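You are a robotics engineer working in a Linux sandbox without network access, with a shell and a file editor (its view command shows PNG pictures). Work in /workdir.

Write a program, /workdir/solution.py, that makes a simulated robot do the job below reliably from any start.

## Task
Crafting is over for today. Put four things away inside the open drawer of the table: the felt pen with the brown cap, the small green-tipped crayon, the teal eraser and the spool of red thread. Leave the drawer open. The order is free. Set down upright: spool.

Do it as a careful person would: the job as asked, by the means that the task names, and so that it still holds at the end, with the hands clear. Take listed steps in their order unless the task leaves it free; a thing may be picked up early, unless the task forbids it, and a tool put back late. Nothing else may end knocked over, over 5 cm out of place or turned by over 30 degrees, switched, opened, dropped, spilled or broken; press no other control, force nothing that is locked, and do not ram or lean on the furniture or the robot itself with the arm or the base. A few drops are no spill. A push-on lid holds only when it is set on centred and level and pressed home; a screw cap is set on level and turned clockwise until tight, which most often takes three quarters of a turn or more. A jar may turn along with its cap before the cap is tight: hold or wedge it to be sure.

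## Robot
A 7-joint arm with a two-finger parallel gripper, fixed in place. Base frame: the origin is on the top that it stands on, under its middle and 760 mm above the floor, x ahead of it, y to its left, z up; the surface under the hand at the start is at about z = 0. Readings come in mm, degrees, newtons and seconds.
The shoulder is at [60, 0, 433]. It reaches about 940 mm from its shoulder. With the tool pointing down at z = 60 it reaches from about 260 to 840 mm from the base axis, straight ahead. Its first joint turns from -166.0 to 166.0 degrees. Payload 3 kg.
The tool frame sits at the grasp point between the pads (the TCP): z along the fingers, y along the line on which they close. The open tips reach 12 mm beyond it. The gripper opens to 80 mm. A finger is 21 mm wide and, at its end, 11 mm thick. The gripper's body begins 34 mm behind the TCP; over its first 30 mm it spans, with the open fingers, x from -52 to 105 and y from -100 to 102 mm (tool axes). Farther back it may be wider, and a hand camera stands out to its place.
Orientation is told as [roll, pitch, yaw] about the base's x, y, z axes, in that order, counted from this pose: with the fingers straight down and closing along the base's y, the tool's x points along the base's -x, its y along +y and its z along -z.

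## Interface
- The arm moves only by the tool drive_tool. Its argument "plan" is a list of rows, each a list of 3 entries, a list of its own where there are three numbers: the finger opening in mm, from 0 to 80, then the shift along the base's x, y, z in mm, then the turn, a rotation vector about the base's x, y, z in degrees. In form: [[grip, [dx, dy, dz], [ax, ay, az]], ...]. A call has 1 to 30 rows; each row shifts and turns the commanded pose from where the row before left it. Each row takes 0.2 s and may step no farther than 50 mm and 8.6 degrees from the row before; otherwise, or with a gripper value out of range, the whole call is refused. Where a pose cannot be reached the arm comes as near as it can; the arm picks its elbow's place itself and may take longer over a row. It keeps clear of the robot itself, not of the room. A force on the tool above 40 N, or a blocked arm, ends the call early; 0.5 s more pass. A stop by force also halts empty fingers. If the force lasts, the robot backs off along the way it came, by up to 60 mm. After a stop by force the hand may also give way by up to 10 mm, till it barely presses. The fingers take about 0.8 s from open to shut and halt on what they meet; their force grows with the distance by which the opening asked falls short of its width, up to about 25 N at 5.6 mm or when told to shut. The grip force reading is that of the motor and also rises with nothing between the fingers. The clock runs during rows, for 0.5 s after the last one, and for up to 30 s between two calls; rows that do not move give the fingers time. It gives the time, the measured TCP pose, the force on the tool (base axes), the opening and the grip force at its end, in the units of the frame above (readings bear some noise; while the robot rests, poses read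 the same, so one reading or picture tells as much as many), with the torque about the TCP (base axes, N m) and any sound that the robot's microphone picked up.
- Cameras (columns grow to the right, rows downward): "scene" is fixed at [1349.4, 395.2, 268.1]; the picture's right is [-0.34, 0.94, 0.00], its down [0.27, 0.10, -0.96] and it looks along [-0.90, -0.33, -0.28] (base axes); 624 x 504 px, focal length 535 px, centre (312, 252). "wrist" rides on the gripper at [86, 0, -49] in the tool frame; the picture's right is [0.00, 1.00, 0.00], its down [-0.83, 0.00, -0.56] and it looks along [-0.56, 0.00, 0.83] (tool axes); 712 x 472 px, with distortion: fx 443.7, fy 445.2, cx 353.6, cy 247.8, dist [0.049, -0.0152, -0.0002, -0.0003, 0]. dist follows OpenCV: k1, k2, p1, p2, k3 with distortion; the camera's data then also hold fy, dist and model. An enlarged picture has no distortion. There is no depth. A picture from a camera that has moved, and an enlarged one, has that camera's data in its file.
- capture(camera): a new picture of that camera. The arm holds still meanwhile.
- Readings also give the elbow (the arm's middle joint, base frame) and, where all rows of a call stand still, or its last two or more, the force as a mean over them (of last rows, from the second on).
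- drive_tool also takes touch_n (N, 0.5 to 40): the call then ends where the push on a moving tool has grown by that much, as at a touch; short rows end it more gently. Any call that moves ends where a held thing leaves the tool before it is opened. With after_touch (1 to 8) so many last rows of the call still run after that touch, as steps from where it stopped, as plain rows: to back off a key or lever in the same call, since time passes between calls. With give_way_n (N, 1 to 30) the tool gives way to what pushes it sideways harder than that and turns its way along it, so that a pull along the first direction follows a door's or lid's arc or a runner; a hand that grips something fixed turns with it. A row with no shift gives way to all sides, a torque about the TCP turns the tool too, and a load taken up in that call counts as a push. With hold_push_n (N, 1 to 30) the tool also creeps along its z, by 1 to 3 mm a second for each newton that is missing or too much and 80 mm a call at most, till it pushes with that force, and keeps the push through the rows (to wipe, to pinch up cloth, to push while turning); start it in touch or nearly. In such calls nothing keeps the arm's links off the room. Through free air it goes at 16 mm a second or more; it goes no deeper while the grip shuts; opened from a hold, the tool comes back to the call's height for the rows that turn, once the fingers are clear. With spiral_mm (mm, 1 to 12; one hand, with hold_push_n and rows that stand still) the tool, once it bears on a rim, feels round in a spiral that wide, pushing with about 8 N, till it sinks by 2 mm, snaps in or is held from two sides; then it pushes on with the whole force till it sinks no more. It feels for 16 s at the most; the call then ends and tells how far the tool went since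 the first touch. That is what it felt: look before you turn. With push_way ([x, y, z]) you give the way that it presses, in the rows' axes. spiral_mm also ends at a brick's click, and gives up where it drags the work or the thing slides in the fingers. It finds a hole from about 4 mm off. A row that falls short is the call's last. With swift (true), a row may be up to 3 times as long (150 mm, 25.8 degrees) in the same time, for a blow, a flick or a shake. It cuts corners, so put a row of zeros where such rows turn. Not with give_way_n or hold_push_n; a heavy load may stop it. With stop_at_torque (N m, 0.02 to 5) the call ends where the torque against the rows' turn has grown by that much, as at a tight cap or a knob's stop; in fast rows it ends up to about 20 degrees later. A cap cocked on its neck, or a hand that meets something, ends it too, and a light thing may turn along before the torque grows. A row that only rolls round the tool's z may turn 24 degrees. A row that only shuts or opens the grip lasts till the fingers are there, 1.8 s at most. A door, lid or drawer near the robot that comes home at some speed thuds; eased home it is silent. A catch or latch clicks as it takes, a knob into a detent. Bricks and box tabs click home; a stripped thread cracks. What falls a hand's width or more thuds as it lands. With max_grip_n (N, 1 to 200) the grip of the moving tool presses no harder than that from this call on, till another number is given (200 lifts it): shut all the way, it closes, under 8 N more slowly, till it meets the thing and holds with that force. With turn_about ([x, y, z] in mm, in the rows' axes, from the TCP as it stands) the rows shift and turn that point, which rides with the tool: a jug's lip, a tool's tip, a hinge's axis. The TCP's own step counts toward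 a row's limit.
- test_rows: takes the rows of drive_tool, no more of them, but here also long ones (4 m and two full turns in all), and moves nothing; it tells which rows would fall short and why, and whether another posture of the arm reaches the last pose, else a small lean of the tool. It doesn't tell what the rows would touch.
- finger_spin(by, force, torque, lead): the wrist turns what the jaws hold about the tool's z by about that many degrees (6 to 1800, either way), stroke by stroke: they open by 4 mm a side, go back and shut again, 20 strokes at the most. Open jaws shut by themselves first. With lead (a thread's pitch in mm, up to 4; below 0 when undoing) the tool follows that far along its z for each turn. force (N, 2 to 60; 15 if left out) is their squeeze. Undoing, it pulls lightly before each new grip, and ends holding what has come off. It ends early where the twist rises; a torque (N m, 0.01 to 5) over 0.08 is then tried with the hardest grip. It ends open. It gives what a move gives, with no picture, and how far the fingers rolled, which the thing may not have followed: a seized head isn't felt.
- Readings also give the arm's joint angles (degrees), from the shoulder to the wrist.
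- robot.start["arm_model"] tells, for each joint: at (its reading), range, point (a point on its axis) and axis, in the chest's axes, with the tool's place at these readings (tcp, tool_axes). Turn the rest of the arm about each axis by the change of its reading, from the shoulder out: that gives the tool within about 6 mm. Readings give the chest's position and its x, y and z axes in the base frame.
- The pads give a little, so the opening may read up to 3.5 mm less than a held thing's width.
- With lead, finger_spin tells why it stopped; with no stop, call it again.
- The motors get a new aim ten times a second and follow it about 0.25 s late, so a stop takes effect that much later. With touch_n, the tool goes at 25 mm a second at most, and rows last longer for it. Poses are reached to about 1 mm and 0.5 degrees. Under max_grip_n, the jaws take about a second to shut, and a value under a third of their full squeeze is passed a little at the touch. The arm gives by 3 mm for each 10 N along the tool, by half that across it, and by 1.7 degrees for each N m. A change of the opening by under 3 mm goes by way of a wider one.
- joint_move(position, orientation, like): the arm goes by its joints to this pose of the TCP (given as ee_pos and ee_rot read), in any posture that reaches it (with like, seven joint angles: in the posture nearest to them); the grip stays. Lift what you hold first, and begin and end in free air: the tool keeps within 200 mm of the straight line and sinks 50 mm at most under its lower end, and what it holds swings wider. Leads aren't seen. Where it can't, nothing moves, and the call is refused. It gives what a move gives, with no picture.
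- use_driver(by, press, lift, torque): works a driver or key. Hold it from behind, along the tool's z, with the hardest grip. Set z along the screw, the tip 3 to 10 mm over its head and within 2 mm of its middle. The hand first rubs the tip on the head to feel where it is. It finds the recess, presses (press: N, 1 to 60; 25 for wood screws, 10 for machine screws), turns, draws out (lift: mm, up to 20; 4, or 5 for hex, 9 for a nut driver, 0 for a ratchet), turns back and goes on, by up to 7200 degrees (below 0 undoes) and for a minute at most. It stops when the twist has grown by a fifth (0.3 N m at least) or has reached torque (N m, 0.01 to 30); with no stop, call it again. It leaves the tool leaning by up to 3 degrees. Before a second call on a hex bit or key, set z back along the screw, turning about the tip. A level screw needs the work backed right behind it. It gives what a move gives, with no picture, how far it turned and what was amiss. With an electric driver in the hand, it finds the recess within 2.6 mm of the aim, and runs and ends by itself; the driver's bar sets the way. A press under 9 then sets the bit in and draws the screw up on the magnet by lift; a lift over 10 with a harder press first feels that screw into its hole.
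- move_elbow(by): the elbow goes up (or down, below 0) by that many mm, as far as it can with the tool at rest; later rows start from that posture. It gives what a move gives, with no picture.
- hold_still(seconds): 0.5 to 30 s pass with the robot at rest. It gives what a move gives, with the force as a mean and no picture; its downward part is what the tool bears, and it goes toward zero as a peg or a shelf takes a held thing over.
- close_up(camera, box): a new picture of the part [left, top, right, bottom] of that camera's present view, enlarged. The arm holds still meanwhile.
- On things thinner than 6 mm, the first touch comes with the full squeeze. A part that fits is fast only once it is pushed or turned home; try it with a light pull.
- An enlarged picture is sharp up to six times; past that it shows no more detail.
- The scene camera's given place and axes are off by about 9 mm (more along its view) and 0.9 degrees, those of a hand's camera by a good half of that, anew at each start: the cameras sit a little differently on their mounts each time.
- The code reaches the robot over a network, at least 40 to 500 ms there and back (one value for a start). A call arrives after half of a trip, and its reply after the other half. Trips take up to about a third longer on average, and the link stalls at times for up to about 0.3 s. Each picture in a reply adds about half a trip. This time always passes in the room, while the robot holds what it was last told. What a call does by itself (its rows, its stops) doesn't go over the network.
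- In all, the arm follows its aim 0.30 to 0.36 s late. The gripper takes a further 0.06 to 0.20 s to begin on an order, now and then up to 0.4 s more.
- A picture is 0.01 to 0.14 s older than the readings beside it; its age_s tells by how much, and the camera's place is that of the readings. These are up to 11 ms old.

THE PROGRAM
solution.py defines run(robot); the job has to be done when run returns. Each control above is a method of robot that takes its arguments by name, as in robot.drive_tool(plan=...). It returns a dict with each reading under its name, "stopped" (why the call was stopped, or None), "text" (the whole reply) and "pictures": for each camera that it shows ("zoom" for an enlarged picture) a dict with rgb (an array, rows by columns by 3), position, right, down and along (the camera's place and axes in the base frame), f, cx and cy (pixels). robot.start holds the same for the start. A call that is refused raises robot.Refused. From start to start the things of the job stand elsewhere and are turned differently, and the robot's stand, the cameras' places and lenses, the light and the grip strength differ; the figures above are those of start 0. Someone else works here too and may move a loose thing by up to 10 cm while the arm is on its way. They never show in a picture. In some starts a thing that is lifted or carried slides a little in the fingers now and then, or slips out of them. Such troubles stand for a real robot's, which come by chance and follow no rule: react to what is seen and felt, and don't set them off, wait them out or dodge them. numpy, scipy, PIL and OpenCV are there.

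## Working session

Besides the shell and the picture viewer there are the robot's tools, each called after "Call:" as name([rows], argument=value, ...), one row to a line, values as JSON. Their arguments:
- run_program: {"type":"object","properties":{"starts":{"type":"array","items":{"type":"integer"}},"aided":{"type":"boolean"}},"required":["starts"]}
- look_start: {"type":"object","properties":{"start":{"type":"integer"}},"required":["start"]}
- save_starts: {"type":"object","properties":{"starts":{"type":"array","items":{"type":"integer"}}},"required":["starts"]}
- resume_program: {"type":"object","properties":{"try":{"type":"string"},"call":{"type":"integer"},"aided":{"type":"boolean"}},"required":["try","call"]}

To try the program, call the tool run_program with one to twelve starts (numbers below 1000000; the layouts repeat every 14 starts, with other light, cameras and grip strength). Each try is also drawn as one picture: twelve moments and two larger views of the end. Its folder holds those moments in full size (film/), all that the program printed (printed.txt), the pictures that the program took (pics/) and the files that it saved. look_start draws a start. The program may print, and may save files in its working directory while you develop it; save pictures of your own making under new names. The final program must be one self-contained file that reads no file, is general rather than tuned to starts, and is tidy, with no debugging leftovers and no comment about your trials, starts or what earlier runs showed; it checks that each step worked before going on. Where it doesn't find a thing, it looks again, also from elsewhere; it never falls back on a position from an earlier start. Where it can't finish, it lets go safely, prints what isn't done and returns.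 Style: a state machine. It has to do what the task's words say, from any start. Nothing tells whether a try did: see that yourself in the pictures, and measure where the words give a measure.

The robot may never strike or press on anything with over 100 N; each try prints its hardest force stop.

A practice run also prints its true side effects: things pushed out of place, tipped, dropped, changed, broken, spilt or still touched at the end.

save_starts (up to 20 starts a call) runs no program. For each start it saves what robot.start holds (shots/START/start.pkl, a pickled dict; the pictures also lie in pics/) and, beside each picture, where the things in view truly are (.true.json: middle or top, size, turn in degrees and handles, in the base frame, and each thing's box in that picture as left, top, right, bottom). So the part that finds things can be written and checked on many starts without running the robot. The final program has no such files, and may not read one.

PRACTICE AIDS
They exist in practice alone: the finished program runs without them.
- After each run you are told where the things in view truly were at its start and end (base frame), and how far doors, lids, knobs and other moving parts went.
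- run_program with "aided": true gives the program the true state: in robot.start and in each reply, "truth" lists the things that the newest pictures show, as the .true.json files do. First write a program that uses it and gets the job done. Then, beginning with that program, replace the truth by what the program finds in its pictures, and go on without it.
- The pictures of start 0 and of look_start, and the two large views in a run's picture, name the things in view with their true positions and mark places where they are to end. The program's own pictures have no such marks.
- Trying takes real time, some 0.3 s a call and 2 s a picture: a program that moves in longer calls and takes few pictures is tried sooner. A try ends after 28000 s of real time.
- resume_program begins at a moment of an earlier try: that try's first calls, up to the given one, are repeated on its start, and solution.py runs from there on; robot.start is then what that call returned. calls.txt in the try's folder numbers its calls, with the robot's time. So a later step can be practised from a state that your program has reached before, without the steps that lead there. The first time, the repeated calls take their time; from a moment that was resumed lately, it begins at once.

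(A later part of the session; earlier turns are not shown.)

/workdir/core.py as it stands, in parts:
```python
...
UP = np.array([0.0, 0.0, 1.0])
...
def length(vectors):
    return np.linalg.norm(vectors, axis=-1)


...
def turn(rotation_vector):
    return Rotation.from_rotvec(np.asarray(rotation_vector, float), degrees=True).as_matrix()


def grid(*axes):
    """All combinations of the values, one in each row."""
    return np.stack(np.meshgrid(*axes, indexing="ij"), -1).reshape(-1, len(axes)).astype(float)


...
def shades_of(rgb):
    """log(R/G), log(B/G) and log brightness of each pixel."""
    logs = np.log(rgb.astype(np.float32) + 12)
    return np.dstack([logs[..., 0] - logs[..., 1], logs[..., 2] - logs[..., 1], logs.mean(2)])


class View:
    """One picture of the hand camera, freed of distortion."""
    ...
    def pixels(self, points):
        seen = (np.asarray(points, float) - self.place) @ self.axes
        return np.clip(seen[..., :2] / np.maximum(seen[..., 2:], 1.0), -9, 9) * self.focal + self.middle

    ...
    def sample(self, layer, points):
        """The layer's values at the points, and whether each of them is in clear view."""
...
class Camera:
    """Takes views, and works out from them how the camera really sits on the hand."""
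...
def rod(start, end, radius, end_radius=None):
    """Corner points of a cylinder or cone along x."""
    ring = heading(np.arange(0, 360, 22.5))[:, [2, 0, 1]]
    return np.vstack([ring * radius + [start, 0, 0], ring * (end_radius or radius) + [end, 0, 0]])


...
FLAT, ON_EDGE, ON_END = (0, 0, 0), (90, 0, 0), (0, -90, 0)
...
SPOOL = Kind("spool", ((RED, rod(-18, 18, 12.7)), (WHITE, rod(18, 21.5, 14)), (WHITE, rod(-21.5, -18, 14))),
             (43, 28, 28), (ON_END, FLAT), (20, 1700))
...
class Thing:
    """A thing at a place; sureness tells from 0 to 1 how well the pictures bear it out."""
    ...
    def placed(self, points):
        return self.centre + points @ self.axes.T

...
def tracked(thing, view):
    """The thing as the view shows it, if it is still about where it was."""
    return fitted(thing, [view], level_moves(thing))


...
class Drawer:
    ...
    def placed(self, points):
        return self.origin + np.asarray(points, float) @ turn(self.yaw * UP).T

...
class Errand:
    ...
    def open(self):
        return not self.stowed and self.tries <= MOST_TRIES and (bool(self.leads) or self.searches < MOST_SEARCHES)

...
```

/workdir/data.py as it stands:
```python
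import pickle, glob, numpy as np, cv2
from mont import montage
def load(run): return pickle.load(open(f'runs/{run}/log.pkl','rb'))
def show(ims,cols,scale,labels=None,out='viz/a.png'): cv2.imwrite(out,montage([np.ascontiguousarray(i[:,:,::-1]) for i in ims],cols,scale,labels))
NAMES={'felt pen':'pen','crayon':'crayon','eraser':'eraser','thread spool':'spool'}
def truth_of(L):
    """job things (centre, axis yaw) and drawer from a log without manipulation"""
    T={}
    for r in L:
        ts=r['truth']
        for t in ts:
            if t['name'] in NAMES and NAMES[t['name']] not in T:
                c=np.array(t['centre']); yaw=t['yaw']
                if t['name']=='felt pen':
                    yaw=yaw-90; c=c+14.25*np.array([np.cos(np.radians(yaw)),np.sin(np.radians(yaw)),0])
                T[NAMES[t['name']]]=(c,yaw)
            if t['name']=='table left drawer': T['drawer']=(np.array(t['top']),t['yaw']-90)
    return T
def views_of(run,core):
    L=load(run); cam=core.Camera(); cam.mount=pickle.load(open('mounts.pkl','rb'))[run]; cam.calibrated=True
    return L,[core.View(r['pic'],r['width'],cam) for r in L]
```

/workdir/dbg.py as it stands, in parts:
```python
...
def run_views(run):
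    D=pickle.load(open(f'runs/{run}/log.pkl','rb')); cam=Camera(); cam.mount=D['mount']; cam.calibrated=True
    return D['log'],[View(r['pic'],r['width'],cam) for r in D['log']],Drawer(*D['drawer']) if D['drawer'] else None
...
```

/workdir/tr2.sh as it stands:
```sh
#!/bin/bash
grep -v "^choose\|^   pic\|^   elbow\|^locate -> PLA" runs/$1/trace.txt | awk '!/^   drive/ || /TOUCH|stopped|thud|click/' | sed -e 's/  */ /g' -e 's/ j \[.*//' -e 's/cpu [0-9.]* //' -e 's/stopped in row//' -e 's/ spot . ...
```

```bash
cd /workdir && grep -v "^choose\|^   pic\|^   elbow" runs/026_start4/trace.txt | sed -e 's/  */ /g' -e 's/cpu [0-9.]* //' -e 's/stopped in row//' | cut -c1-190 | head -150
```

```text
survey -> CHOOSE t 70.3 w 0.1 j [ 49 39 26 92 -38 67 -42]
 mount [-1.9 1.5 -4. 0.2 0.2 0.4] drawer [374.4 544.4 0. ] 135.2 235.8 0.59
 felt pen [([366, 22, 19], 0.64)] dbl []
 crayon [([341, 470, 4], 0.69)] dbl []
 eraser [([504, 578, 6], 0.75), ([61, -260, 6], 0.43)] dbl []
 spool [([341, 246, 21], 0.69), ([327, -491, 34], 0.5), ([410, -406, 27], 0.33)] dbl [[193, -642, 34]]
locate -> PLAN t 107.4 spool [342. 246. 21.5] yaw 0 up s 0.74 w 0.1 j [ -4 14 39 148 -26 21 -151]
plan -> APPROACH t 112.2 spool [342. 246. 21.5] yaw 0 up s 0.74 w 0.1 j [ 39 -5 0 152 0 32 -150]
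 grasp [342. 246. 29. 195. 0. -0.] spot [252.8 626.2 -84. 135.2 -0. -0. ] [143.9 27.5 -84. ]
 drive 3 3 [342.4, 246.1, 99.2] w 45.6 F [0.0, -0.6, 0.8] 
approach -> GRIP t 121.2 spool [341.5 246. 21.5] yaw 0 up s 0.75 w 45.6 j [ 39 23 0 156 -4 0 -150]
 drive 4 3 [341.8, 245.4, 64.5] w 45.6 F [0.7, -0.7, 0.2] 
 drive 12 3 [341.1, 247.3, 29.1] w 45.6 F [0.6, 0.5, 0.6] 
 shut [341.2, 247.1, 28.5] w 26.9 F [-0.4, 0.5, -0.1]
grip -> CARRY t 129.7 spool [341.5 246. 21.5] yaw 0 up s 0.75 w 26.9 j [ 41 38 -1 149 -6 -9 -148]
 drive 4 3 [339.6, 247.2, 47.9] w 26.9 F [-0.5, 0.1, 0.0] 
carry -> LOCATE t 144.0 spool [344.9 249.6 25.1] yaw -165 s 0.75 w 0.2 j [ 9 26 32 156 -144 50 -16]
locate -> PLAN t 152.9 spool [319.5 241.3 14. ] yaw -165 s 0.77 w 0.2 j [ 2 3 29 165 -6 11 -81]
 test would fall short: row 8, 9 (row 8: the arm would meet the robot's body; short by 20.0 mm and 0.0 degrees; another posture of the arm reaches the last 
plan -> APPROACH t 157.6 spool [319.5 241.3 14. ] yaw -165 s 0.77 w 0.2 j [ 27 -5 6 152 1 32 -87]
 grasp [319.5 241.3 13.2 -29.7 0. -0. ] spot [341.5 271. 13.2 -30. 0. -0. ] [-169.1 217.3 13.2]
 drive 5 3 [318.9, 240.5, 83.3] w 68.4 F [0.7, -0.2, 0.6] 
approach -> GRIP t 188.4 spool [320.3 241.2 14. ] yaw -166 s 0.80 w 68.4 j [ 43 26 1 158 7 -4 66]
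 drive 4 3 [320.7, 242.0, 47.7] w 68.4 F [-0.2, -0.6, 0.4] 
 drive 10 3 [320.9, 241.3, 19.0] w 68.4 F [0.1, -0.4, -0.8] 
 drive 11 2 [320.2, 241.4, 12.0] w 68.4 F [0.0, -0.7, 1.2]  9: TOUCH 
 shut [320.2, 241.3, 14.0] w 47.3 F [0.2, -0.3, -0.5]
grip -> CARRY t 200.3 spool [320.3 241.2 14. ] yaw -166 s 0.80 w 47.3 j [ 41 41 2 150 8 -12 67]
 inhand [-0.9 -0.1 -0.1] tilt 90
carry -> SET_DOWN t 204.2 spool [320.3 241.2 14. ] yaw -166 s 0.80 w 45.6 j [ 45 30 0 151 9 -1 66]
 drive 4 3 [341.2, 270.1, 33.5] w 45.6 F [-0.1, -0.1, -0.1] 
 drive 27 2 [341.4, 270.3, 14.0] w 45.6 F [0.0, -0.2, 0.4]  22: TOUCH 
 inhand [-0.5 0.8 0. ] tilt 90
set_down -> LET_GO t 212.4 spool [320.3 241.2 14. ] yaw -166 s 0.80 w 45.6 j [ 43 42 2 145 9 -7 65]
let_go -> LOCATE t 215.9 spool [341.5 270.2 14. ] yaw -165 s 0.80 w 60.6 j [ 44 35 1 149 10 -4 65]
locate -> PLAN t 224.2 spool [341.4 269.7 14. ] yaw 8 s 0.76 w 0.0 j [ 39 1 -1 166 0 11 -36]
plan -> APPROACH t 228.4 spool [341.4 269.7 14. ] yaw 8 s 0.76 w 0.0 j [ 38 -5 0 152 0 32 -36]
 grasp [341.4 269.7 13.2 -22.5 0. -0. ] spot [316.5 271. 13.2 90. -0. -0. ] [-151.4 234.9 13.2]
 drive 5 3 [341.2, 269.6, 83.7] w 64.0 F [-0.1, -1.6, 0.4] 
approach -> GRIP t 265.2 spool [341.9 269.8 14. ] yaw 7 s 0.77 w 64.0 j [ 46 27 0 152 10 0 58]
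 drive 4 3 [340.9, 269.9, 47.8] w 64.0 F [-0.3, -0.6, 0.7] 
 drive 10 3 [342.8, 270.1, 17.7] w 64.0 F [0.1, 0.4, 0.3] 
 drive 10 2 [341.7, 269.4, 12.5] w 64.0 F [-1.2, 0.4, -0.2]  9: TOUCH 
 shut [342.5, 269.0, 13.2] w 23.3 F [0.6, -0.7, 0.2]
grip -> CARRY t 276.7 spool [341.9 269.8 14. ] yaw 7 s 0.77 w 23.3 j [ 43 42 2 145 10 -7 57]
 drive 5 None [342.0, 269.5, 72.4] w 0.0 F [-0.8, 0.5, 0.4]  5: the held thing left the tool 
carry -> LOCATE t 279.0 spool [341.2 269.8 14. ] yaw 7 s 0.77 w 0.0 j [ 45 30 0 151 11 0 57]
locate -> PLAN t 286.9 spool [347.1 267.4 14. ] yaw -21 s 0.73 w 0.0 j [ 41 1 -4 165 0 12 -37]
plan -> APPROACH t 291.0 spool [347.1 267.4 14. ] yaw -21 s 0.73 w 0.0 j [ 41 -5 -3 152 0 32 -37]
 grasp [347.1 267.4 13.2 -21.1 0. -0. ] spot [341.9 294.8 13.2 180. 0. -0. ] [-152.7 200.2 13.2]
 drive 5 3 [347.5, 268.0, 83.7] w 45.6 F [0.5, 1.3, -0.7] 
approach -> GRIP t 325.0 spool [348.4 267.4 14. ] yaw -20 s 0.82 w 45.6 j [ 45 27 0 151 8 0 57]
 drive 4 3 [347.9, 266.7, 47.7] w 45.6 F [0.4, 0.1, 0.6] 
 drive 10 3 [347.8, 267.8, 18.2] w 45.6 F [0.2, -0.8, 0.0] 
 drive 11 2 [348.5, 269.0, 12.2] w 45.6 F [0.4, 0.0, 0.5]  9: TOUCH 
 shut [348.1, 268.3, 12.9] w 15.3 F [0.3, 0.0, -0.2]
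grip -> CARRY t 336.3 spool [348.4 267.4 14. ] yaw -20 s 0.82 w 15.3 j [ 43 42 1 145 8 -7 56]
 inhand [2. 0.4 0.2] tilt 90
carry -> SET_DOWN t 347.2 spool [348.4 267.4 14. ] yaw -20 s 0.82 w 15.3 j [ 15 34 18 142 -64 11 -84]
 drive 4 3 [341.8, 294.4, 33.4] w 15.3 F [-0.1, 0.9, 0.3] 
 drive 27 2 [341.4, 294.1, 13.0] w 15.3 F [0.0, -0.7, -0.1]  23: TOUCH 
 inhand [ 1.2 -0.1 -0.1] tilt 89
set_down -> LET_GO t 355.6 spool [348.4 267.4 14. ] yaw -20 s 0.82 w 15.3 j [ 25 44 8 134 -77 5 -71]
let_go -> LOCATE t 359.0 spool [340.8 294.1 14.1] yaw -180 s 0.82 w 38.2 j [ 19 38 14 139 -70 9 -79]
locate -> PLAN t 368.4 spool [342.3 295.6 14. ] yaw 0 s 0.72 w 0.0 j [ 9 5 27 161 -9 14 -43]
plan -> APPROACH t 373.1 spool [342.3 295.6 14. ] yaw 0 s 0.72 w 0.0 j [ 37 -4 2 152 0 32 -51]
 grasp [342.3 295.6 13.2 -0. 0. -0. ] spot [341.9 294.8 13.2 180. 0. -0. ] [-152.7 200.2 13.2]
 drive 5 3 [342.8, 295.5, 83.6] w 45.7 F [0.4, -0.1, -1.0] 
approach -> GRIP t 406.6 spool [343.8 296.1 14. ] yaw 1 s 0.75 w 45.7 j [ 47 28 0 149 5 2 41]
 drive 4 3 [343.6, 297.1, 48.2] w 45.7 F [-0.8, 0.1, -0.2] 
 drive 11 3 [344.2, 295.3, 19.0] w 45.7 F [0.6, 1.3, 0.0] 
 drive 11 2 [344.9, 296.5, 12.3] w 45.7 F [-0.5, 1.3, -0.9]  9: TOUCH 
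 shut [345.0, 296.5, 13.0] w 15.8 F [0.0, -0.3, 0.1]
grip -> CARRY t 417.9 spool [343.8 296.1 14. ] yaw 1 s 0.75 w 15.8 j [ 46 42 0 142 5 -5 41]
 drive 9 None [344.5, 295.1, 73.4] w 0.0 F [0.1, -0.1, 0.3]  9: the held thing left the tool 
carry -> LOCATE t 422.6 spool [343.9 294.1 14. ] yaw 58 s 0.75 w 0.0 j [ 41 30 0 147 -20 1 4]
locate -> PLAN t 430.4 spool [337.6 291.9 14. ] yaw 28 s 0.77 w 0.0 j [ 7 12 27 151 -17 18 -98]
plan -> APPROACH t 435.2 spool [337.6 291.9 14. ] yaw 28 s 0.77 w 0.0 j [ 34 -5 4 152 0 32 -111]
 grasp [337.6 291.9 13.2 177.9 0. -0. ] spot [368.8 321.1 13.2 -15. 0. -0. ] [-153.3 162.5 13.2]
 drive 5 3 [336.5, 292.8, 82.9] w 64.1 F [0.1, -0.2, -0.2] 
approach -> GRIP t 466.3 spool [336.7 292.6 14. ] yaw 27 s 0.78 w 64.1 j [ 43 28 0 150 -10 1 -123]
 drive 4 3 [336.7, 292.7, 46.7] w 64.1 F [-0.4, -0.2, -0.7] 
 drive 10 3 [336.4, 292.8, 18.2] w 64.1 F [0.9, 0.5, 0.0] 
 drive 11 2 [335.9, 291.9, 12.1] w 63.9 F [-0.9, 0.0, 0.3]  10: TOUCH 
 shut [336.0, 292.3, 13.3] w 15.7 F [0.8, 0.4, 0.9]
grip -> CARRY t 477.5 spool [336.7 292.6 14. ] yaw 27 s 0.78 w 15.7 j [ 46 42 -2 143 -10 -6 -121]
 inhand [-2.9 0. 0.3] tilt 91
carry -> SET_DOWN t 487.8 spool [336.7 292.6 14. ] yaw 27 s 0.78 w 15.6 j [ 77 36 -21 136 57 14 18]
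 drive 4 3 [368.6, 319.3, 34.4] w 0.0 F [0.1, 0.3, -0.2] 
 drive 28 2 [368.6, 319.6, 34.6] w 0.0 F [0.2, 0.3, -1.0]  1: the held thing left the tool 
set_down -> LOCATE t 491.7 spool [367.9 319.8 14.2] yaw -165 s 0.78 w 0.0 j [ 72 43 -15 132 64 11 12]
locate -> PLAN t 501.5 spool [366.9 318.4 14. ] yaw -16 s 0.72 w 0.0 j [ 38 7 3 157 0 15 -32]
plan -> APPROACH t 505.4 spool [366.9 318.4 14. ] yaw -16 s 0.72 w 0.0 j [ 37 -5 4 152 1 32 -33]
 grasp [366.9 318.4 13.2 -15.9 0. -0. ] spot [368.8 321.1 13.2 180. 0. 0. ] [-153.3 162.5 13.2]
 drive 5 3 [366.5, 318.6, 81.9] w 46.1 F [0.1, 0.7, 0.2] 
approach -> GRIP t 537.9 spool [367.7 318.3 14. ] yaw -16 s 0.82 w 46.1 j [ 49 30 -1 143 9 6 54]
 drive 4 3 [367.3, 318.3, 49.1] w 46.1 F [-0.1, 0.1, 0.4] 
 drive 11 3 [368.5, 318.6, 16.8] w 46.1 F [-0.4, -0.1, 0.5] 
 drive 9 2 [368.1, 318.9, 12.0] w 46.1 F [-0.6, -0.6, 0.2]  9: TOUCH 
 shut [366.8, 318.2, 12.8] w 15.6 F [-0.9, 0.1, 0.0]
grip -> CARRY t 549.0 spool [367.7 318.3 14. ] yaw -16 s 0.82 w 15.6 j [ 48 43 0 137 10 -1 54]
 drive 9 None [368.8, 321.2, 72.7] w 0.0 F [-0.9, 0.3, -0.1]  9: the held thing left the tool 
carry -> LOCATE t 559.8 spool [368. 321.2 14.1] yaw -179 s 0.82 w 0.0 j [ 13 37 22 136 -59 15 -90]
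locate -> PLAN t 569.5 spool [368.5 320. 14. ] yaw -21 s 0.75 w 0.0 j [ 40 9 0 155 0 16 -50]
plan -> APPROACH t 573.3 spool [368.5 320. 14. ] yaw -21 s 0.75 w 0.0 j [ 39 -4 0 152 0 33 -49]
 grasp [368.5 320. 13.2 -20.6 0. -0. ] spot [367.7 343.3 13.2 195. -0. 0. ] [-136.9 147.5 13.2]
 drive 5 3 [369.5, 320.1, 83.3] w 45.4 F [0.2, 0.3, -0.2] 
approach -> GRIP t 607.5 spool [370.4 319.3 14. ] yaw -21 s 0.81 w 45.4 j [ 50 30 -2 142 11 7 58]
 drive 4 3 [370.7, 319.1, 47.3] w 45.4 F [0.2, -0.5, 0.6] 
 drive 10 3 [370.2, 318.6, 18.9] w 45.4 F [-0.2, 0.3, -0.1] 
 drive 11 2 [370.9, 319.6, 12.2] w 45.4 F [0.4, -0.2, -0.8]  10: TOUCH 
 shut [370.3, 319.7, 13.2] w 0.2 F [-1.0, 0.1, 1.0]
grip -> LOCATE t 620.5 spool [370.4 319.3 14. ] yaw -21 s 0.81 w 38.1 j [ 48 43 0 136 12 0 57]
locate -> PLAN t 631.7 spool [285.8 361.7 14. ] yaw -28 s 0.75 w 0.0 j [ 28 12 19 149 -13 19 -89]
plan -> APPROACH t 635.9 spool [285.8 361.7 14. ] yaw -28 s 0.75 w 0.0 j [ 50 -5 0 152 0 32 -100]
 grasp [301.1 353.5 16.7 151.7 13.3 24.7] spot [392.7 343.3 41.6 165. -12.9 -48.3] [-154.6 129.9 41.6]
 drive 5 3 [330.5, 337.4, 76.7] w 45.8 F [0.4, 0.1, -0.5] 
approach -> GRIP t 664.7 spool [284.1 362.9 14. ] yaw -28 s 0.74 w 45.8 j [ 38 32 7 135 49 30 -154]
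 drive 4 3 [314.6, 347.6, 47.8] w 45.8 F [0.5, -0.4, 0.2] 
 drive 11 3 [299.0, 353.8, 22.1] w 45.8 F [0.2, 0.1, -0.1] 
 drive 11 2 [299.3, 355.8, 15.6] w 45.8 F [0.8, 0.5, -0.3]  10: TOUCH 
 shut [299.4, 355.7, 17.3] w 26.5 F [0.0, 0.2, 1.0]
grip -> CARRY t 676.8 spool [284.1 362.9 14. ] yaw -28 s 0.74 w 26.5 j [ 39 43 12 130 55 23 -158]
 drive 7 None [347.0, 352.3, 89.9] w 0.0 F [0.0, -0.2, -0.7]  7: the held thing left the tool 
carry -> LOCATE t 681.3 spool [337.3 357. 24.5] yaw -24 s 0.74 w 0.0 j [ 83 35 -19 143 35 -1 -126]
locate -> PLAN t 696.5 spool [400.2 325.1 14. ] yaw -22 s 0.77 w 0.0 j [ 63 13 -11 147 7 19 60]
plan -> APPROACH t 701.0 spool [400.2 325.1 14. ] yaw -22 s 0.77 w 0.0 j [ 55 -5 -4 152 0 32 60]
 grasp [400.2 325.1 13.2 -21.6 0. -0. ] spot [367.7 343.3 13.2 195. 0. -0. ] [-136.9 147.5 13.2]
 drive 5 3 [398.8, 325.9, 81.6] w 45.7 F [-0.2, 0.2, 0.9] 
approach -> GRIP t 732.6 spool [401.6 324.6 14. ] yaw -21 s 0.81 w 45.7 j [ 44 32 0 138 1 9 63]
 drive 4 3 [401.9, 325.4, 48.3] w 45.7 F [0.6, -0.2, 0.4] 
 drive 11 3 [402.3, 324.0, 19.3] w 45.7 F [0.7, -0.1, 0.5] 
 drive 12 2 [401.3, 324.0, 12.0] w 45.7 F [-0.2, 0.0, -0.2]  10: TOUCH 
 shut [402.4, 323.6, 13.1] w 15.6 F [0.1, 0.0, -0.3]
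grip -> CARRY t 744.8 spool [401.6 324.6 14. ] yaw -21 s 0.81 w 15.6 j [ 44 44 0 132 1 2 63]
 drive 10 None [389.6, 331.0, 72.8] w 0.1 F [-0.1, 0.4, -0.7]  3: the held thing left the tool 
carry -> LOCATE t 751.0 spool [389. 330. 14.2] yaw 59 s 0.81 w 0.1 j [ 32 34 7 136 -29 9 8]
locate -> PLAN t 759.5 spool [389.2 330.1 14. ] yaw -126 s 0.72 w 0.1 j [ -1 22 36 138 -30 26 -90]
plan -> APPROACH t 765.4 spool [389.2 330.1 14. ] yaw -126 s 0.72 w 0.1 j [ 30 -5 8 152 1 33 -112]
 grasp [389.2 330.1 13.2 -36.1 0. -0. ] spot [313.5 383.6 13.2 0. 0. -0. ] [-70. 157.1 13.2]
 drive 5 3 [388.8, 330.2, 82.8] w 61.0 F [-0.3, -0.4, -0.1] 
approach -> GRIP t 802.4 spool [390.4 329.8 14. ] yaw -123 s 0.70 w 61.0 j [ 52 32 -4 138 14 9 70]
 drive 4 3 [390.5, 330.1, 47.3] w 61.0 F [-0.1, -0.5, -0.2] 
 drive 10 3 [391.7, 329.8, 19.3] w 61.0 F [0.0, -0.2, 1.1] 
 drive 12 2 [389.7, 330.1, 12.1] w 61.0 F [0.4, 1.0, 1.6]  10: TOUCH 
 shut [389.9, 330.0, 13.1] w 42.6 F [0.4, -1.0, 0.6]
grip -> CARRY t 814.3 spool [390.4 329.8 14. ] yaw -123 s 0.70 w 42.6 j [ 48 44 0 132 14 2 65]
 inhand [-1.1 0.4 -0. ] tilt 90
carry -> SET_DOWN t 818.1 spool [390.4 329.8 14. ] yaw -123 s 0.70 w 42.6 j [ 57 33 0 139 3 6 54]
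 drive 4 3 [313.5, 382.2, 35.2] w 42.6 F [-0.3, -0.1, -0.6] 
```

```bash
cd /workdir && grep -v "^choose\|^   pic\|^   elbow" runs/026_start11/trace.txt | awk '!/^   drive/ || /TOUCH|stopped|thud|click|left/' | sed -e 's/  */ /g' -e 's/ j \[.*//' -e 's/cpu [0-9.]* //' -e 's/stopped in row//' | cut -c1-170 | head -120
```

```text
survey -> CHOOSE t 52.5 w 0.0
 mount [ 2.2 1.5 -1.7 -0.4 0.3 -0.2] drawer [ 249.4 -119.2 0. ] -90.0 237.6 0.62
 felt pen [([624, 243, 21], 0.76)] dbl []
 crayon [([550, 116, 4], 0.73)] dbl []
 eraser [([333, 57, 6], 0.77)] dbl []
 spool [([543, 71, 21], 0.71), ([140, 292, 14], 0.31)] dbl []
locate -> PLAN t 91.6 spool [543.3 71.8 21.5] yaw 0 up s 0.78 w 0.0
plan -> APPROACH t 91.6 spool [543.3 71.8 21.5] yaw 0 up s 0.78 w 0.0
 grasp [543.3 71.8 29. -0. 0. -0. ] spot [ 318.2 -271.2 -84. -90. -0. -0. ] [152. 68.8 -84. ]
approach -> GRIP t 100.6 spool [544.8 71.8 21.5] yaw 0 up s 0.81 w 45.7
 shut [545.1, 72.1, 27.9] w 27.2 F [-0.1, 0.1, -0.7]
grip -> CARRY t 108.5 spool [544.8 71.8 21.5] yaw 0 up s 0.81 w 27.2
carry -> LOCATE t 122.6 spool [549.4 70.6 25.2] yaw 180 s 0.81 w 0.0
locate -> PLAN t 134.1 spool [529.3 71. 14. ] yaw 180 s 0.75 w 0.0
plan -> APPROACH t 138.3 spool [529.3 71. 14. ] yaw 180 s 0.75 w 0.0
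 grasp [529.3 71. 13.2 75. 0. -0. ] spot [569.8 46.8 13.2 105. -0. 0. ] [-166. 320.4 13.2]
approach -> GRIP t 165.9 spool [529. 72.2 14. ] yaw -175 s 0.79 w 67.0
 drive 10 2 [529.5, 72.5, 12.1] w 67.0 F [0.7, -0.3, 1.0]  9: TOUCH 
 shut [529.3, 72.9, 13.1] w 45.5 F [0.0, 0.7, 0.8]
grip -> CARRY t 177.3 spool [529. 72.2 14. ] yaw -175 s 0.79 w 45.5
 drive 5 None [529.0, 72.6, 73.6] w 0.1 F [-0.3, 0.1, -0.3]  5: the held thing left the tool 
carry -> LOCATE t 179.4 spool [528.9 71.9 14. ] yaw -175 s 0.79 w 0.1
locate -> PLAN t 186.8 spool [529.2 69.6 14. ] yaw 177 s 0.73 w 0.1
plan -> APPROACH t 191.2 spool [529.2 69.6 14. ] yaw 177 s 0.73 w 0.1
 grasp [529.2 69.6 13.2 87. 0. -0. ] spot [554. 47.2 13.2 120. -0. 0. ] [-166.4 304.6 13.2]
approach -> GRIP t 221.8 spool [529.2 71. 14. ] yaw 178 s 0.72 w 60.7
 drive 10 2 [529.7, 71.4, 12.1] w 60.7 F [-0.3, 0.2, 0.6]  8: TOUCH 
grip -> LOCATE t 230.7 spool [529.2 71. 14. ] yaw 178 s 0.72 w 60.7
locate -> PLAN t 239.6 spool [497.3 23.8 14. ] yaw -158 s 0.75 w 0.0
plan -> APPROACH t 243.8 spool [497.3 23.8 14. ] yaw -158 s 0.75 w 0.0
 grasp [481.2 17.1 16.7 22.5 10.7 -25.9] spot [569.8 46.8 41.6 -75. 48.3 12.9] [-166. 320.4 41.6]
approach -> GRIP t 270.3 spool [500.1 24.3 14. ] yaw -157 s 0.76 w 45.3
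 drive 11 2 [484.0, 17.2, 15.3] w 45.3 F [-0.1, -0.2, -0.5]  10: TOUCH 
 shut [484.0, 17.4, 16.5] w 27.2 F [-0.9, -0.3, -0.1]
grip -> CARRY t 281.3 spool [500.1 24.3 14. ] yaw -157 s 0.76 w 27.2
 inhand [0.3 0.3 2.3] tilt 11
carry -> SET_DOWN t 289.3 spool [500.1 24.3 14. ] yaw -157 s 0.76 w 27.2
 drive 28 2 [570.0, 46.8, 39.0] w 27.2 F [0.0, 0.1, 0.1]  27: TOUCH 
 inhand [-0.2 0.3 2.6] tilt 12
set_down -> LET_GO t 298.0 spool [500.1 24.3 14. ] yaw -157 s 0.76 w 27.2
let_go -> LOCATE t 301.2 spool [570.2 45.7 23.9] yaw 104 up s 0.76 w 38.1
locate -> PLAN t 311.4 spool [569.9 38.7 21.5] yaw 0 up s 0.75 w 0.3
plan -> APPROACH t 311.4 spool [569.9 38.7 21.5] yaw 0 up s 0.75 w 0.3
 grasp [569.9 38.7 29. 30. 0. -0. ] spot [ 318.2 -271.2 -84. -90. -0. 0. ] [152. 68.8 -84. ]
approach -> GRIP t 320.2 spool [570.9 38.9 21.5] yaw 0 up s 0.79 w 46.0
 shut [570.9, 39.3, 29.2] w 27.0 F [-0.3, -0.4, 0.7]
grip -> CARRY t 327.5 spool [570.9 38.9 21.5] yaw 0 up s 0.79 w 27.0
 drive 9 None [569.0, 37.3, 89.8] w 0.0 F [0.7, -0.2, -0.3]  2: the held thing left the tool 
carry -> LOCATE t 330.5 spool [568.8 37.2 21.5] yaw 28 up s 0.79 w 0.0
locate -> PLAN t 336.0 spool [568.7 95.2 14. ] yaw 86 s 0.79 w 0.0
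plan -> APPROACH t 339.9 spool [568.7 95.2 14. ] yaw 86 s 0.79 w 0.0
 grasp [568.6 94.4 16.1 85.6 19.9 -1.5] spot [595.9 13.9 16.1 -15. -5.2 -19.3] [-133.1 346.5 16.1]
approach -> GRIP t 375.3 spool [569.1 98.4 14. ] yaw 86 s 0.79 w 45.7
 drive 11 2 [568.9, 98.0, 14.9] w 45.7 F [1.0, 0.1, 0.0]  10: TOUCH 
 shut [568.8, 97.8, 15.9] w 16.1 F [-0.1, -0.1, 0.5]
grip -> CARRY t 386.8 spool [569.1 98.4 14. ] yaw 86 s 0.79 w 16.1
 drive 9 None [591.5, 30.2, 75.0] w 0.1 F [1.0, 0.2, 0.8]  8: the held thing left the tool 
carry -> LOCATE t 395.0 spool [592. 30.2 15.5] yaw 3 s 0.79 w 0.1
locate -> PLAN t 408.1 spool [519.9 8.2 14. ] yaw 30 s 0.80 w 0.1
plan -> APPROACH t 411.9 spool [519.9 8.2 14. ] yaw 30 s 0.80 w 0.1
 grasp [519.9 8.2 13.2 120.3 0. -0. ] spot [595.9 13.9 13.2 -60. 0. -0. ] [-133.1 346.5 13.2]
approach -> GRIP t 442.5 spool [518.8 8.6 14. ] yaw 35 s 0.72 w 60.9
 drive 12 2 [518.3, 8.2, 12.1] w 60.9 F [0.4, 0.5, 1.0]  10: TOUCH 
 shut [518.5, 8.1, 13.6] w 42.8 F [0.7, 0.2, -0.2]
grip -> CARRY t 454.1 spool [518.8 8.6 14. ] yaw 35 s 0.72 w 42.8
 inhand [-1.5 2.2 0.5] tilt 90
carry -> SET_DOWN t 465.0 spool [518.8 8.6 14. ] yaw 35 s 0.72 w 42.8
 drive 28 2 [596.4, 13.9, 13.0] w 42.8 F [0.7, -0.4, 1.1]  24: TOUCH 
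 inhand [-1.5 2.3 0.6] tilt 90
set_down -> LET_GO t 473.4 spool [518.8 8.6 14. ] yaw 35 s 0.72 w 42.8
let_go -> LOCATE t 476.6 spool [596.5 13.7 14. ] yaw -150 s 0.72 w 53.4
locate -> PLAN t 486.4 spool [594. 17.8 14. ] yaw -151 s 0.74 w 0.2
plan -> APPROACH t 490.2 spool [594. 17.8 14. ] yaw -151 s 0.74 w 0.2
 grasp [578.7 9.4 16.7 28.8 13.5 -24.5] spot [595.9 13.9 41.6 -75. 48.3 12.9] [-133.1 346.5 41.6]
approach -> GRIP t 517.2 spool [596.7 18.5 14. ] yaw -151 s 0.77 w 46.1
 drive 9 2 [582.2, 9.6, 15.6] w 46.1 F [0.2, 0.0, 1.2]  8: TOUCH 
 shut [582.5, 9.6, 16.5] w 26.8 F [-0.1, 0.9, -0.6]
grip -> CARRY t 527.8 spool [596.7 18.5 14. ] yaw -151 s 0.77 w 26.8
 inhand [-0.1 0.9 1.7] tilt 12
carry -> SET_DOWN t 539.4 spool [596.7 18.5 14. ] yaw -151 s 0.77 w 26.8
 drive 28 2 [596.3, 14.1, 38.0] w 26.8 F [0.5, 0.1, 1.1]  28: TOUCH 
 inhand [-0.5 0.9 2.9] tilt 12
set_down -> LET_GO t 548.2 spool [596.7 18.5 14. ] yaw -151 s 0.77 w 26.8
let_go -> LOCATE t 551.5 spool [596.5 13.1 23.9] yaw 104 up s 0.77 w 38.1
locate -> PLAN t 561.6 spool [597.3 7. 21.5] yaw 0 up s 0.76 w 0.1
plan -> APPROACH t 561.6 spool [597.3 7. 21.5] yaw 0 up s 0.76 w 0.1
 grasp [597.3 7. 29. 30. 0. -0. ] spot [ 318.2 -271.2 -84. -90. -0. 0. ] [152. 68.8 -84. ]
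approach -> GRIP t 570.6 spool [598. 7.3 21.5] yaw 0 up s 0.81 w 45.4
 shut [597.5, 7.7, 29.3] w 26.7 F [0.0, -0.2, 0.6]
grip -> CARRY t 578.0 spool [598. 7.3 21.5] yaw 0 up s 0.81 w 26.7
 inhand [ 0.1 0.7 -9.4] tilt 0
carry -> SET_DOWN t 587.8 spool [598. 7.3 21.5] yaw 0 up s 0.81 w 26.8
 drive 28 2 [319.9, -271.6, -74.2] w 26.8 F [0.9, -0.5, 1.3]  14: TOUCH 
 inhand [ 0.1 -0.1 -9. ] tilt 0
set_down -> LET_GO t 598.4 spool [598. 7.3 21.5] yaw 0 up s 0.81 w 26.8
let_go -> INSPECT t 601.6 spool [ 319.9 -271.9 -91.4] yaw -19 up s 0.81 w 37.8
inspect -> CHOOSE t 614.4 spool [ 319.9 -271.9 -91.4] yaw -19 up s 0.81 w 0.0
locate -> CHOOSE t 624.8 spool [ 319.4 -270.9 -91.5] yaw 0 up s 0.72 w 0.0
finish -> DONE t 631.3 spool [ 319.4 -270.9 -91.5] yaw 0 up s 0.72 w 79.9
```

```bash
cd /workdir && cat dbg.py | head -40; python3 - <<'E'
import pickle,numpy as np
D=pickle.load(open('runs/026_start4/log.pkl','rb'))
for i,r in enumerate(D['log']):
    t=[x for x in r['truth'] or [] if x['name']=='thread spool']
    if i>12 and i<50: print(i,r['tag'],np.int32(r['pose']),[{k:v for k,v in x.items() if k not in('name','box','size')} for x in t][:1])
E
```

```text
import core
from core import *
from data import *
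np.set_printoptions(precision=2,suppress=True,linewidth=200)
def explain(t,v):
    c=Cutout(v,[t]); c.adapted(t); blur=1+2*v.scale(t.centre); out=[]
    for colour,ev,con,inside in zip(c.colours,c.evidence,c.contrasts,c.masks(t)):
        if c.area(inside)<12: out.append('-'); continue
        sh=np.median(c.shades[inside&(ev>=np.median(ev[inside]))],axis=0)
        d=c.distance(inside); around=c.clear&(d<blur+5)&(d>blur)
        out.append('A %d lvl %.2f in %.2f spill %.2f tint %.2f warm %.2f br %.1f %s'%(c.area(inside),np.percentile(con[inside],75),ev[inside].mean(),np.percentile(ev[around],80) if around.any() else 0,sh[0]+.8*sh[1],sh[0]-sh[1],sh[2],'ok' if colour.fits(sh) else 'HUE'))
    return ' | '.join(out)
def run_views(run):
    D=pickle.load(open(f'runs/{run}/log.pkl','rb')); cam=Camera(); cam.mount=D['mount']; cam.calibrated=True
    return D['log'],[View(r['pic'],r['width'],cam) for r in D['log']],Drawer(*D['drawer']) if D['drawer'] else None
BYNAME={k.name:k for k in KINDS}
def overlay(v,t,col=(255,0,255),im=None):
    im=v.rgb.copy() if im is None else im
    for _,pts in t.kind.parts: cv2.polylines(im,[cv2.convexHull(np.int32(v.pixels(t.placed(pts))*4))],True,col,1,cv2.LINE_AA,2)
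    return im
13 locate [383 204 187 135   0   0] [{'centre': [342.0, 247.0, 22.0], 'yaw': -136.0, 'tilt': 0, 'foot_top_z': [0.0, 43.0]}]
14 locate [392 277 187 209   0   0] [{'centre': [342.0, 247.0, 22.0], 'yaw': -136.0, 'tilt': 0, 'foot_top_z': [0.0, 43.0]}]
15 approach [342 246  99 194   0   0] [{'centre': [342.0, 247.0, 22.0], 'yaw': -136.0, 'tilt': 0, 'foot_top_z': [0.0, 43.0]}]
16 grip [341 247  29 195   0   0] [{'centre': [342.0, 247.0, 22.0], 'yaw': -136.0, 'tilt': 0, 'foot_top_z': [0.0, 43.0]}]
17 locate [402 264 192 195   0   0] [{'centre': [319.0, 242.0, 14.0], 'yaw': -75.0, 'tilt': 90, 'foot_top_z': [-5.0, 33.0]}]
18 locate [348 191 179 119   0   0] [{'centre': [319.0, 242.0, 14.0], 'yaw': -75.0, 'tilt': 90, 'foot_top_z': [-5.0, 33.0]}]
19 approach [318 240  83 -29   0   0] [{'centre': [319.0, 242.0, 14.0], 'yaw': -75.0, 'tilt': 90, 'foot_top_z': [-5.0, 33.0]}]
20 grip [320 241  14 -31   0   0] [{'centre': [319.0, 242.0, 14.0], 'yaw': -75.0, 'tilt': 90, 'foot_top_z': [-5.0, 33.0]}]
21 carry [341 272  73 -30   0   0] [{'centre': [341.0, 272.0, 73.0], 'yaw': -82.0, 'tilt': 90, 'foot_top_z': [54.0, 92.0]}]
22 set_down [341 270  14 -29   0   0] [{'centre': [341.0, 271.0, 14.0], 'yaw': -82.0, 'tilt': 90, 'foot_top_z': [-5.0, 33.0]}]
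23 locate [283 287 180 -14   0   0] [{'centre': [341.0, 270.0, 14.0], 'yaw': -83.0, 'tilt': 90, 'foot_top_z': [-5.0, 33.0]}]
24 locate [326 211 179  75   0   0] [{'centre': [341.0, 270.0, 14.0], 'yaw': -83.0, 'tilt': 90, 'foot_top_z': [-5.0, 33.0]}]
25 approach [341 269  83 -22   0   0] [{'centre': [341.0, 270.0, 14.0], 'yaw': -83.0, 'tilt': 90, 'foot_top_z': [-5.0, 33.0]}]
26 grip [342 268  13 -22   0   0] [{'centre': [341.0, 270.0, 14.0], 'yaw': -83.0, 'tilt': 90, 'foot_top_z': [-5.0, 33.0]}]
27 locate [284 284 179 -15   0   0] [{'centre': [347.0, 268.0, 14.0], 'yaw': -110.0, 'tilt': 90, 'foot_top_z': [-6.0, 34.0]}]
28 locate [332 208 180  75   0   0] [{'centre': [347.0, 268.0, 14.0], 'yaw': -110.0, 'tilt': 90, 'foot_top_z': [-6.0, 34.0]}]
29 approach [347 268  83 -21   0   0] [{'centre': [347.0, 268.0, 14.0], 'yaw': -110.0, 'tilt': 90, 'foot_top_z': [-6.0, 34.0]}]
30 grip [348 268  13 -20   0   0] [{'centre': [347.0, 268.0, 14.0], 'yaw': -110.0, 'tilt': 90, 'foot_top_z': [-6.0, 34.0]}]
31 carry [342 295  72 180   0   0] [{'centre': [344.0, 296.0, 74.0], 'yaw': 90.0, 'tilt': 90, 'foot_top_z': [54.0, 94.0]}]
32 set_down [341 294  13 180   0   0] [{'centre': [342.0, 294.0, 14.0], 'yaw': 90.0, 'tilt': 89, 'foot_top_z': [-6.0, 34.0]}]
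33 locate [400 293 181 180   0   0] [{'centre': [342.0, 297.0, 14.0], 'yaw': 90.0, 'tilt': 90, 'foot_top_z': [-6.0, 34.0]}]
34 locate [342 235 180  90   0   0] [{'centre': [342.0, 297.0, 14.0], 'yaw': 90.0, 'tilt': 90, 'foot_top_z': [-6.0, 34.0]}]
35 approach [342 295  83   0   0   0] [{'centre': [342.0, 297.0, 14.0], 'yaw': 90.0, 'tilt': 90, 'foot_top_z': [-6.0, 34.0]}]
36 grip [345 296  13   0   0   0] [{'centre': [342.0, 297.0, 14.0], 'yaw': 90.0, 'tilt': 90, 'foot_top_z': [-6.0, 34.0]}]
37 locate [311 242 178  59   0   0] [{'centre': [337.0, 293.0, 14.0], 'yaw': 118.0, 'tilt': 90, 'foot_top_z': [-6.0, 34.0]}]
38 locate [390 262 180 150   0   0] [{'centre': [337.0, 293.0, 14.0], 'yaw': 118.0, 'tilt': 90, 'foot_top_z': [-6.0, 34.0]}]
39 approach [336 292  82 178   0   0] [{'centre': [337.0, 293.0, 14.0], 'yaw': 118.0, 'tilt': 90, 'foot_top_z': [-6.0, 34.0]}]
40 grip [336 292  13 176   0   0] [{'centre': [337.0, 293.0, 14.0], 'yaw': 118.0, 'tilt': 90, 'foot_top_z': [-6.0, 34.0]}]
41 carry [369 321  73 -14   0   0] [{'centre': [366.0, 322.0, 74.0], 'yaw': -105.0, 'tilt': 91, 'foot_top_z': [57.0, 91.0]}]
42 locate [309 335 178 -15   0   0] [{'centre': [367.0, 319.0, 14.0], 'yaw': -106.0, 'tilt': 90, 'foot_top_z': [-2.0, 30.0]}]
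43 locate [351 261 179  74   0   0] [{'centre': [367.0, 319.0, 14.0], 'yaw': -106.0, 'tilt': 90, 'foot_top_z': [-2.0, 30.0]}]
44 approach [366 318  81 -16   0   0] [{'centre': [367.0, 319.0, 14.0], 'yaw': -106.0, 'tilt': 90, 'foot_top_z': [-2.0, 30.0]}]
45 grip [367 318  12 -16   0   0] [{'centre': [367.0, 319.0, 14.0], 'yaw': -106.0, 'tilt': 90, 'foot_top_z': [-2.0, 30.0]}]
46 locate [429 321 181 180   0   0] [{'centre': [369.0, 320.0, 14.0], 'yaw': 70.0, 'tilt': 90, 'foot_top_z': [-2.0, 30.0]}]
47 locate [368 260 178  90   0   0] [{'centre': [369.0, 320.0, 14.0], 'yaw': 70.0, 'tilt': 90, 'foot_top_z': [-2.0, 30.0]}]
48 approach [369 320  83 -20   0   0] [{'centre': [369.0, 320.0, 14.0], 'yaw': 70.0, 'tilt': 90, 'foot_top_z': [-2.0, 30.0]}]
49 grip [370 319  13 -20   0   0] [{'centre': [285.0, 363.0, 14.0], 'yaw': 61.0, 'tilt': 90, 'foot_top_z': [-5.0, 33.0]}]
```

```bash
cd /workdir && python3 - <<'E'
from dbg import *
log,V,dr=run_views('026_start4')
ims=[]
for i in (13,17,18,23,24,27,33,34,37,38,42,46):
    t=[x for x in log[i]['truth'] if x['name']=='thread spool'][0]
    c=V[i].pixels(np.array(t['centre'])).astype(int)
    im=cv2.getRectSubPix(V[i].rgb,(130,130),tuple(map(float,c))); im=cv2.resize(im,None,fx=2,fy=2,interpolation=cv2.INTER_CUBIC)
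    cv2.putText(im,'%d yaw %d'%(i,t['yaw']),(3,15),0,0.5,(0,0,255),1); ims.append(im)
m=np.vstack([np.hstack(ims[k:k+4]) for k in (0,4,8)])
cv2.imwrite('viz/spool_ends.png',m[...,::-1])
E
```

```text
(no output)
```

View /workdir/viz/spool_ends.png

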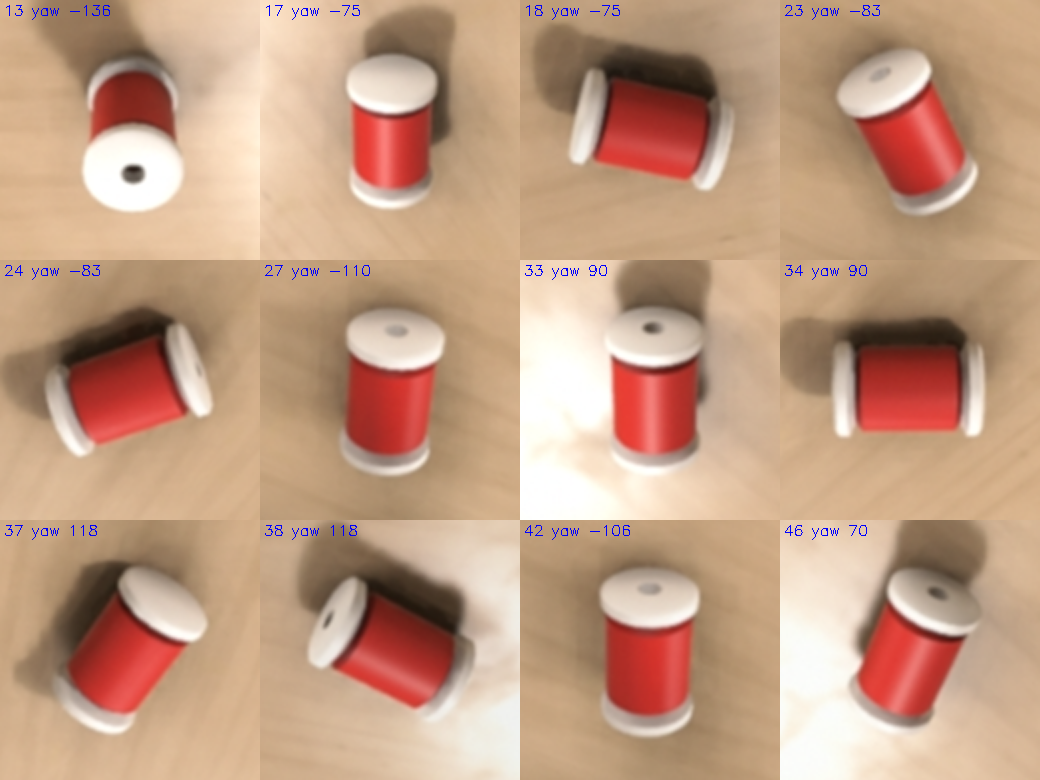

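```bash
cd /workdir && cat > evalhole.py <<'E'
from dbg import *
import glob,os,pickle
rows=[]
for p in sorted(glob.glob('runs/*/log.pkl')):
    run=p.split('/')[1]
    try: D=pickle.load(open(p,'rb'))
    except Exception: continue
    if 'log' not in D or not len(D['log']) or 'mount' not in D: continue
    cam=Camera(); cam.mount=D['mount']; cam.calibrated=True
    for i,r in enumerate(D['log']):
        if r.get('tag')!='locate' or r.get('kind')!='spool' or not r.get('truth'): continue
        t=[x for x in r['truth'] if x['name']=='thread spool']
        if not t: continue
        t=t[0]; v=View(r['pic'],r['width'],cam)
        tilt=t.get('tilt',0)
        if tilt<5 or tilt>175: ax=turn(ON_END)
        elif 85<tilt<95: ax=turn((t['yaw']-90)*UP)
        else: continue
        s=tracked(Thing(SPOOL,np.array(t['centre']),ax),v)
        if s.sureness<0.3: continue
        facing=(v.place-s.centre)@s.axes[:,0]/length(v.place-s.centre)
        if abs(facing)<0.3: continue
        end=np.copysign(21.5,facing)
        rings=np.array([rod(end,end,radius) for radius in (0.5,2,3.5,5,9)])
        sh,clear=v.sample(shades_of(cv2.GaussianBlur(v.rgb,(0,0),0.8)),s.placed(rings))
        if not clear.all(): continue
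        hole=np.median(sh[-1,:,2])-sh[:-1,:,2].min()
        g=grid([end],np.arange(-16,16.1,.5),np.arange(-16,16.1,.5)).reshape(65,65,3)
        face=v.sample(v.rgb,s.placed(g))[0]
        rows.append(dict(run=run,i=i,tilt=tilt,facing=facing,hole=hole,face=face,top=(facing>0)!=(tilt>175)))
pickle.dump(rows,open('holes.pkl','wb')); print(len(rows))
E
time python3 evalhole.py && python3 - <<'E'
import pickle,numpy as np,cv2
R=sorted(pickle.load(open('/workdir/holes.pkl','rb')),key=lambda r:r['hole'])
ims=[]
for r in R[:84]:
    im=cv2.resize(r['face'],(100,100),interpolation=cv2.INTER_CUBIC)
    cv2.putText(im,'%.2f %s'%(r['hole'],'T' if r['top'] else 'B'),(1,10),0,0.38,(0,0,255),1);cv2.putText(im,'f%.2f'%abs(r['facing']),(1,97),0,0.35,(0,0,255),1); ims.append(im)
while len(ims)%12: ims.append(ims[0]*0)
cv2.imwrite('/workdir/viz/holes.png',np.vstack([np.hstack(ims[k:k+12]) for k in range(0,len(ims),12)])[...,::-1])
E
```

```text
436
real	1m47.726s
user	1m23.894s
sys	0m9.826s
```

View /workdir/viz/holes.png

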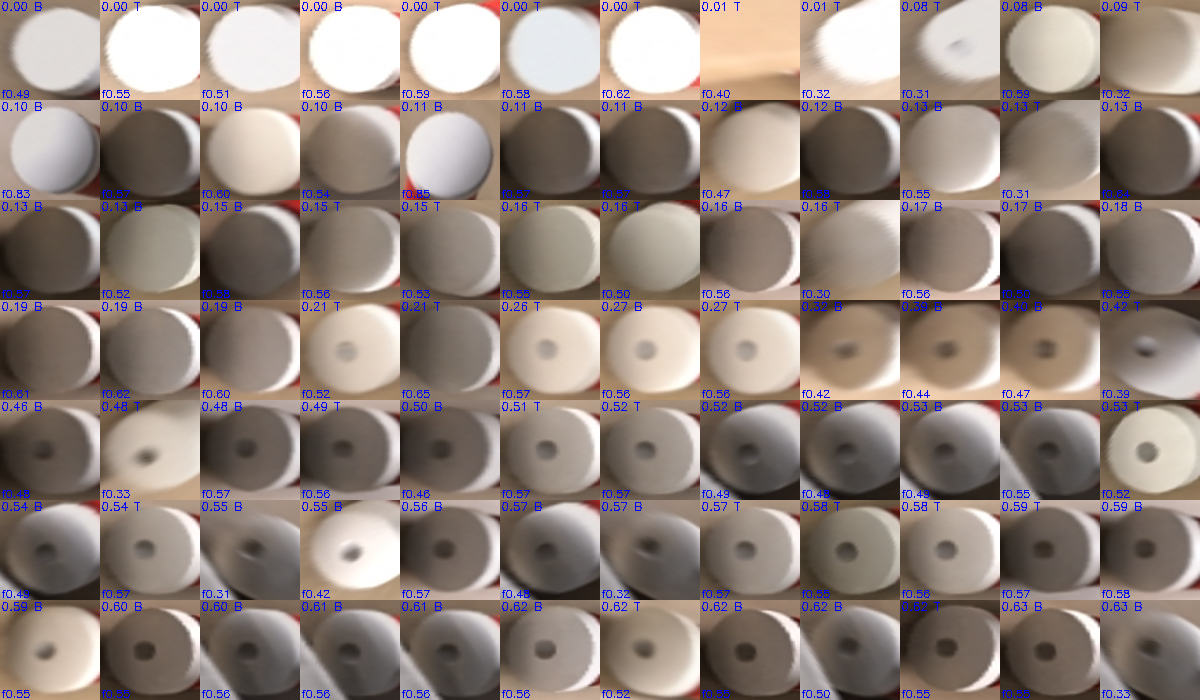

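```bash
cd /workdir && python3 - <<'E'
import pickle,numpy as np,cv2
from core import *
R=pickle.load(open('/workdir/holes.pkl','rb'))
for r in R:
    b=shades_of(cv2.GaussianBlur(r['face'][::2,::2].copy(),(0,0),0.7))[4:-4,4:-4,2]   # 25x25, 1 mm
    pit=cv2.morphologyEx(b,cv2.MORPH_BLACKHAT,cv2.getStructuringElement(cv2.MORPH_ELLIPSE,(11,11)))
    r['pit']=pit[8:17,8:17].max()
R.sort(key=lambda r:r['pit'])
print(np.round([r['pit'] for r in R[:70]],2),[round(abs(r['facing']),2) for r in R[30:45]])
up=[r for r in R if r['tilt']<5]; print(len(up),np.round([r['pit'] for r in up[:10]],2))
E
```

```text
[0.   0.   0.   0.   0.   0.   0.   0.   0.   0.   0.   0.   0.   0.
 0.   0.01 0.01 0.01 0.01 0.01 0.01 0.01 0.01 0.01 0.01 0.01 0.01 0.01
 0.01 0.01 0.01 0.01 0.01 0.01 0.01 0.01 0.01 0.02 0.03 0.14 0.14 0.19
 0.2  0.2  0.33 0.33 0.35 0.36 0.36 0.38 0.4  0.42 0.43 0.44 0.44 0.45
 0.48 0.48 0.48 0.48 0.48 0.48 0.48 0.49 0.49 0.5  0.5  0.5  0.51 0.52] [np.float64(0.61), np.float64(0.55), np.float64(0.55), np.float64(0.57), np.float64(0.58), np.float64(0.57), np.float64(0.56), np.float64(0.57), np.float64(0.58), np.float64(0.31), np.float64(0.52), np.float64(0.57), np.float64(0.56), np.float64(0.56), np.float64(0.48)]
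306 [0.91 0.96 0.97 0.97 0.98 0.98 0.98 0.99 1.   1.02]
```

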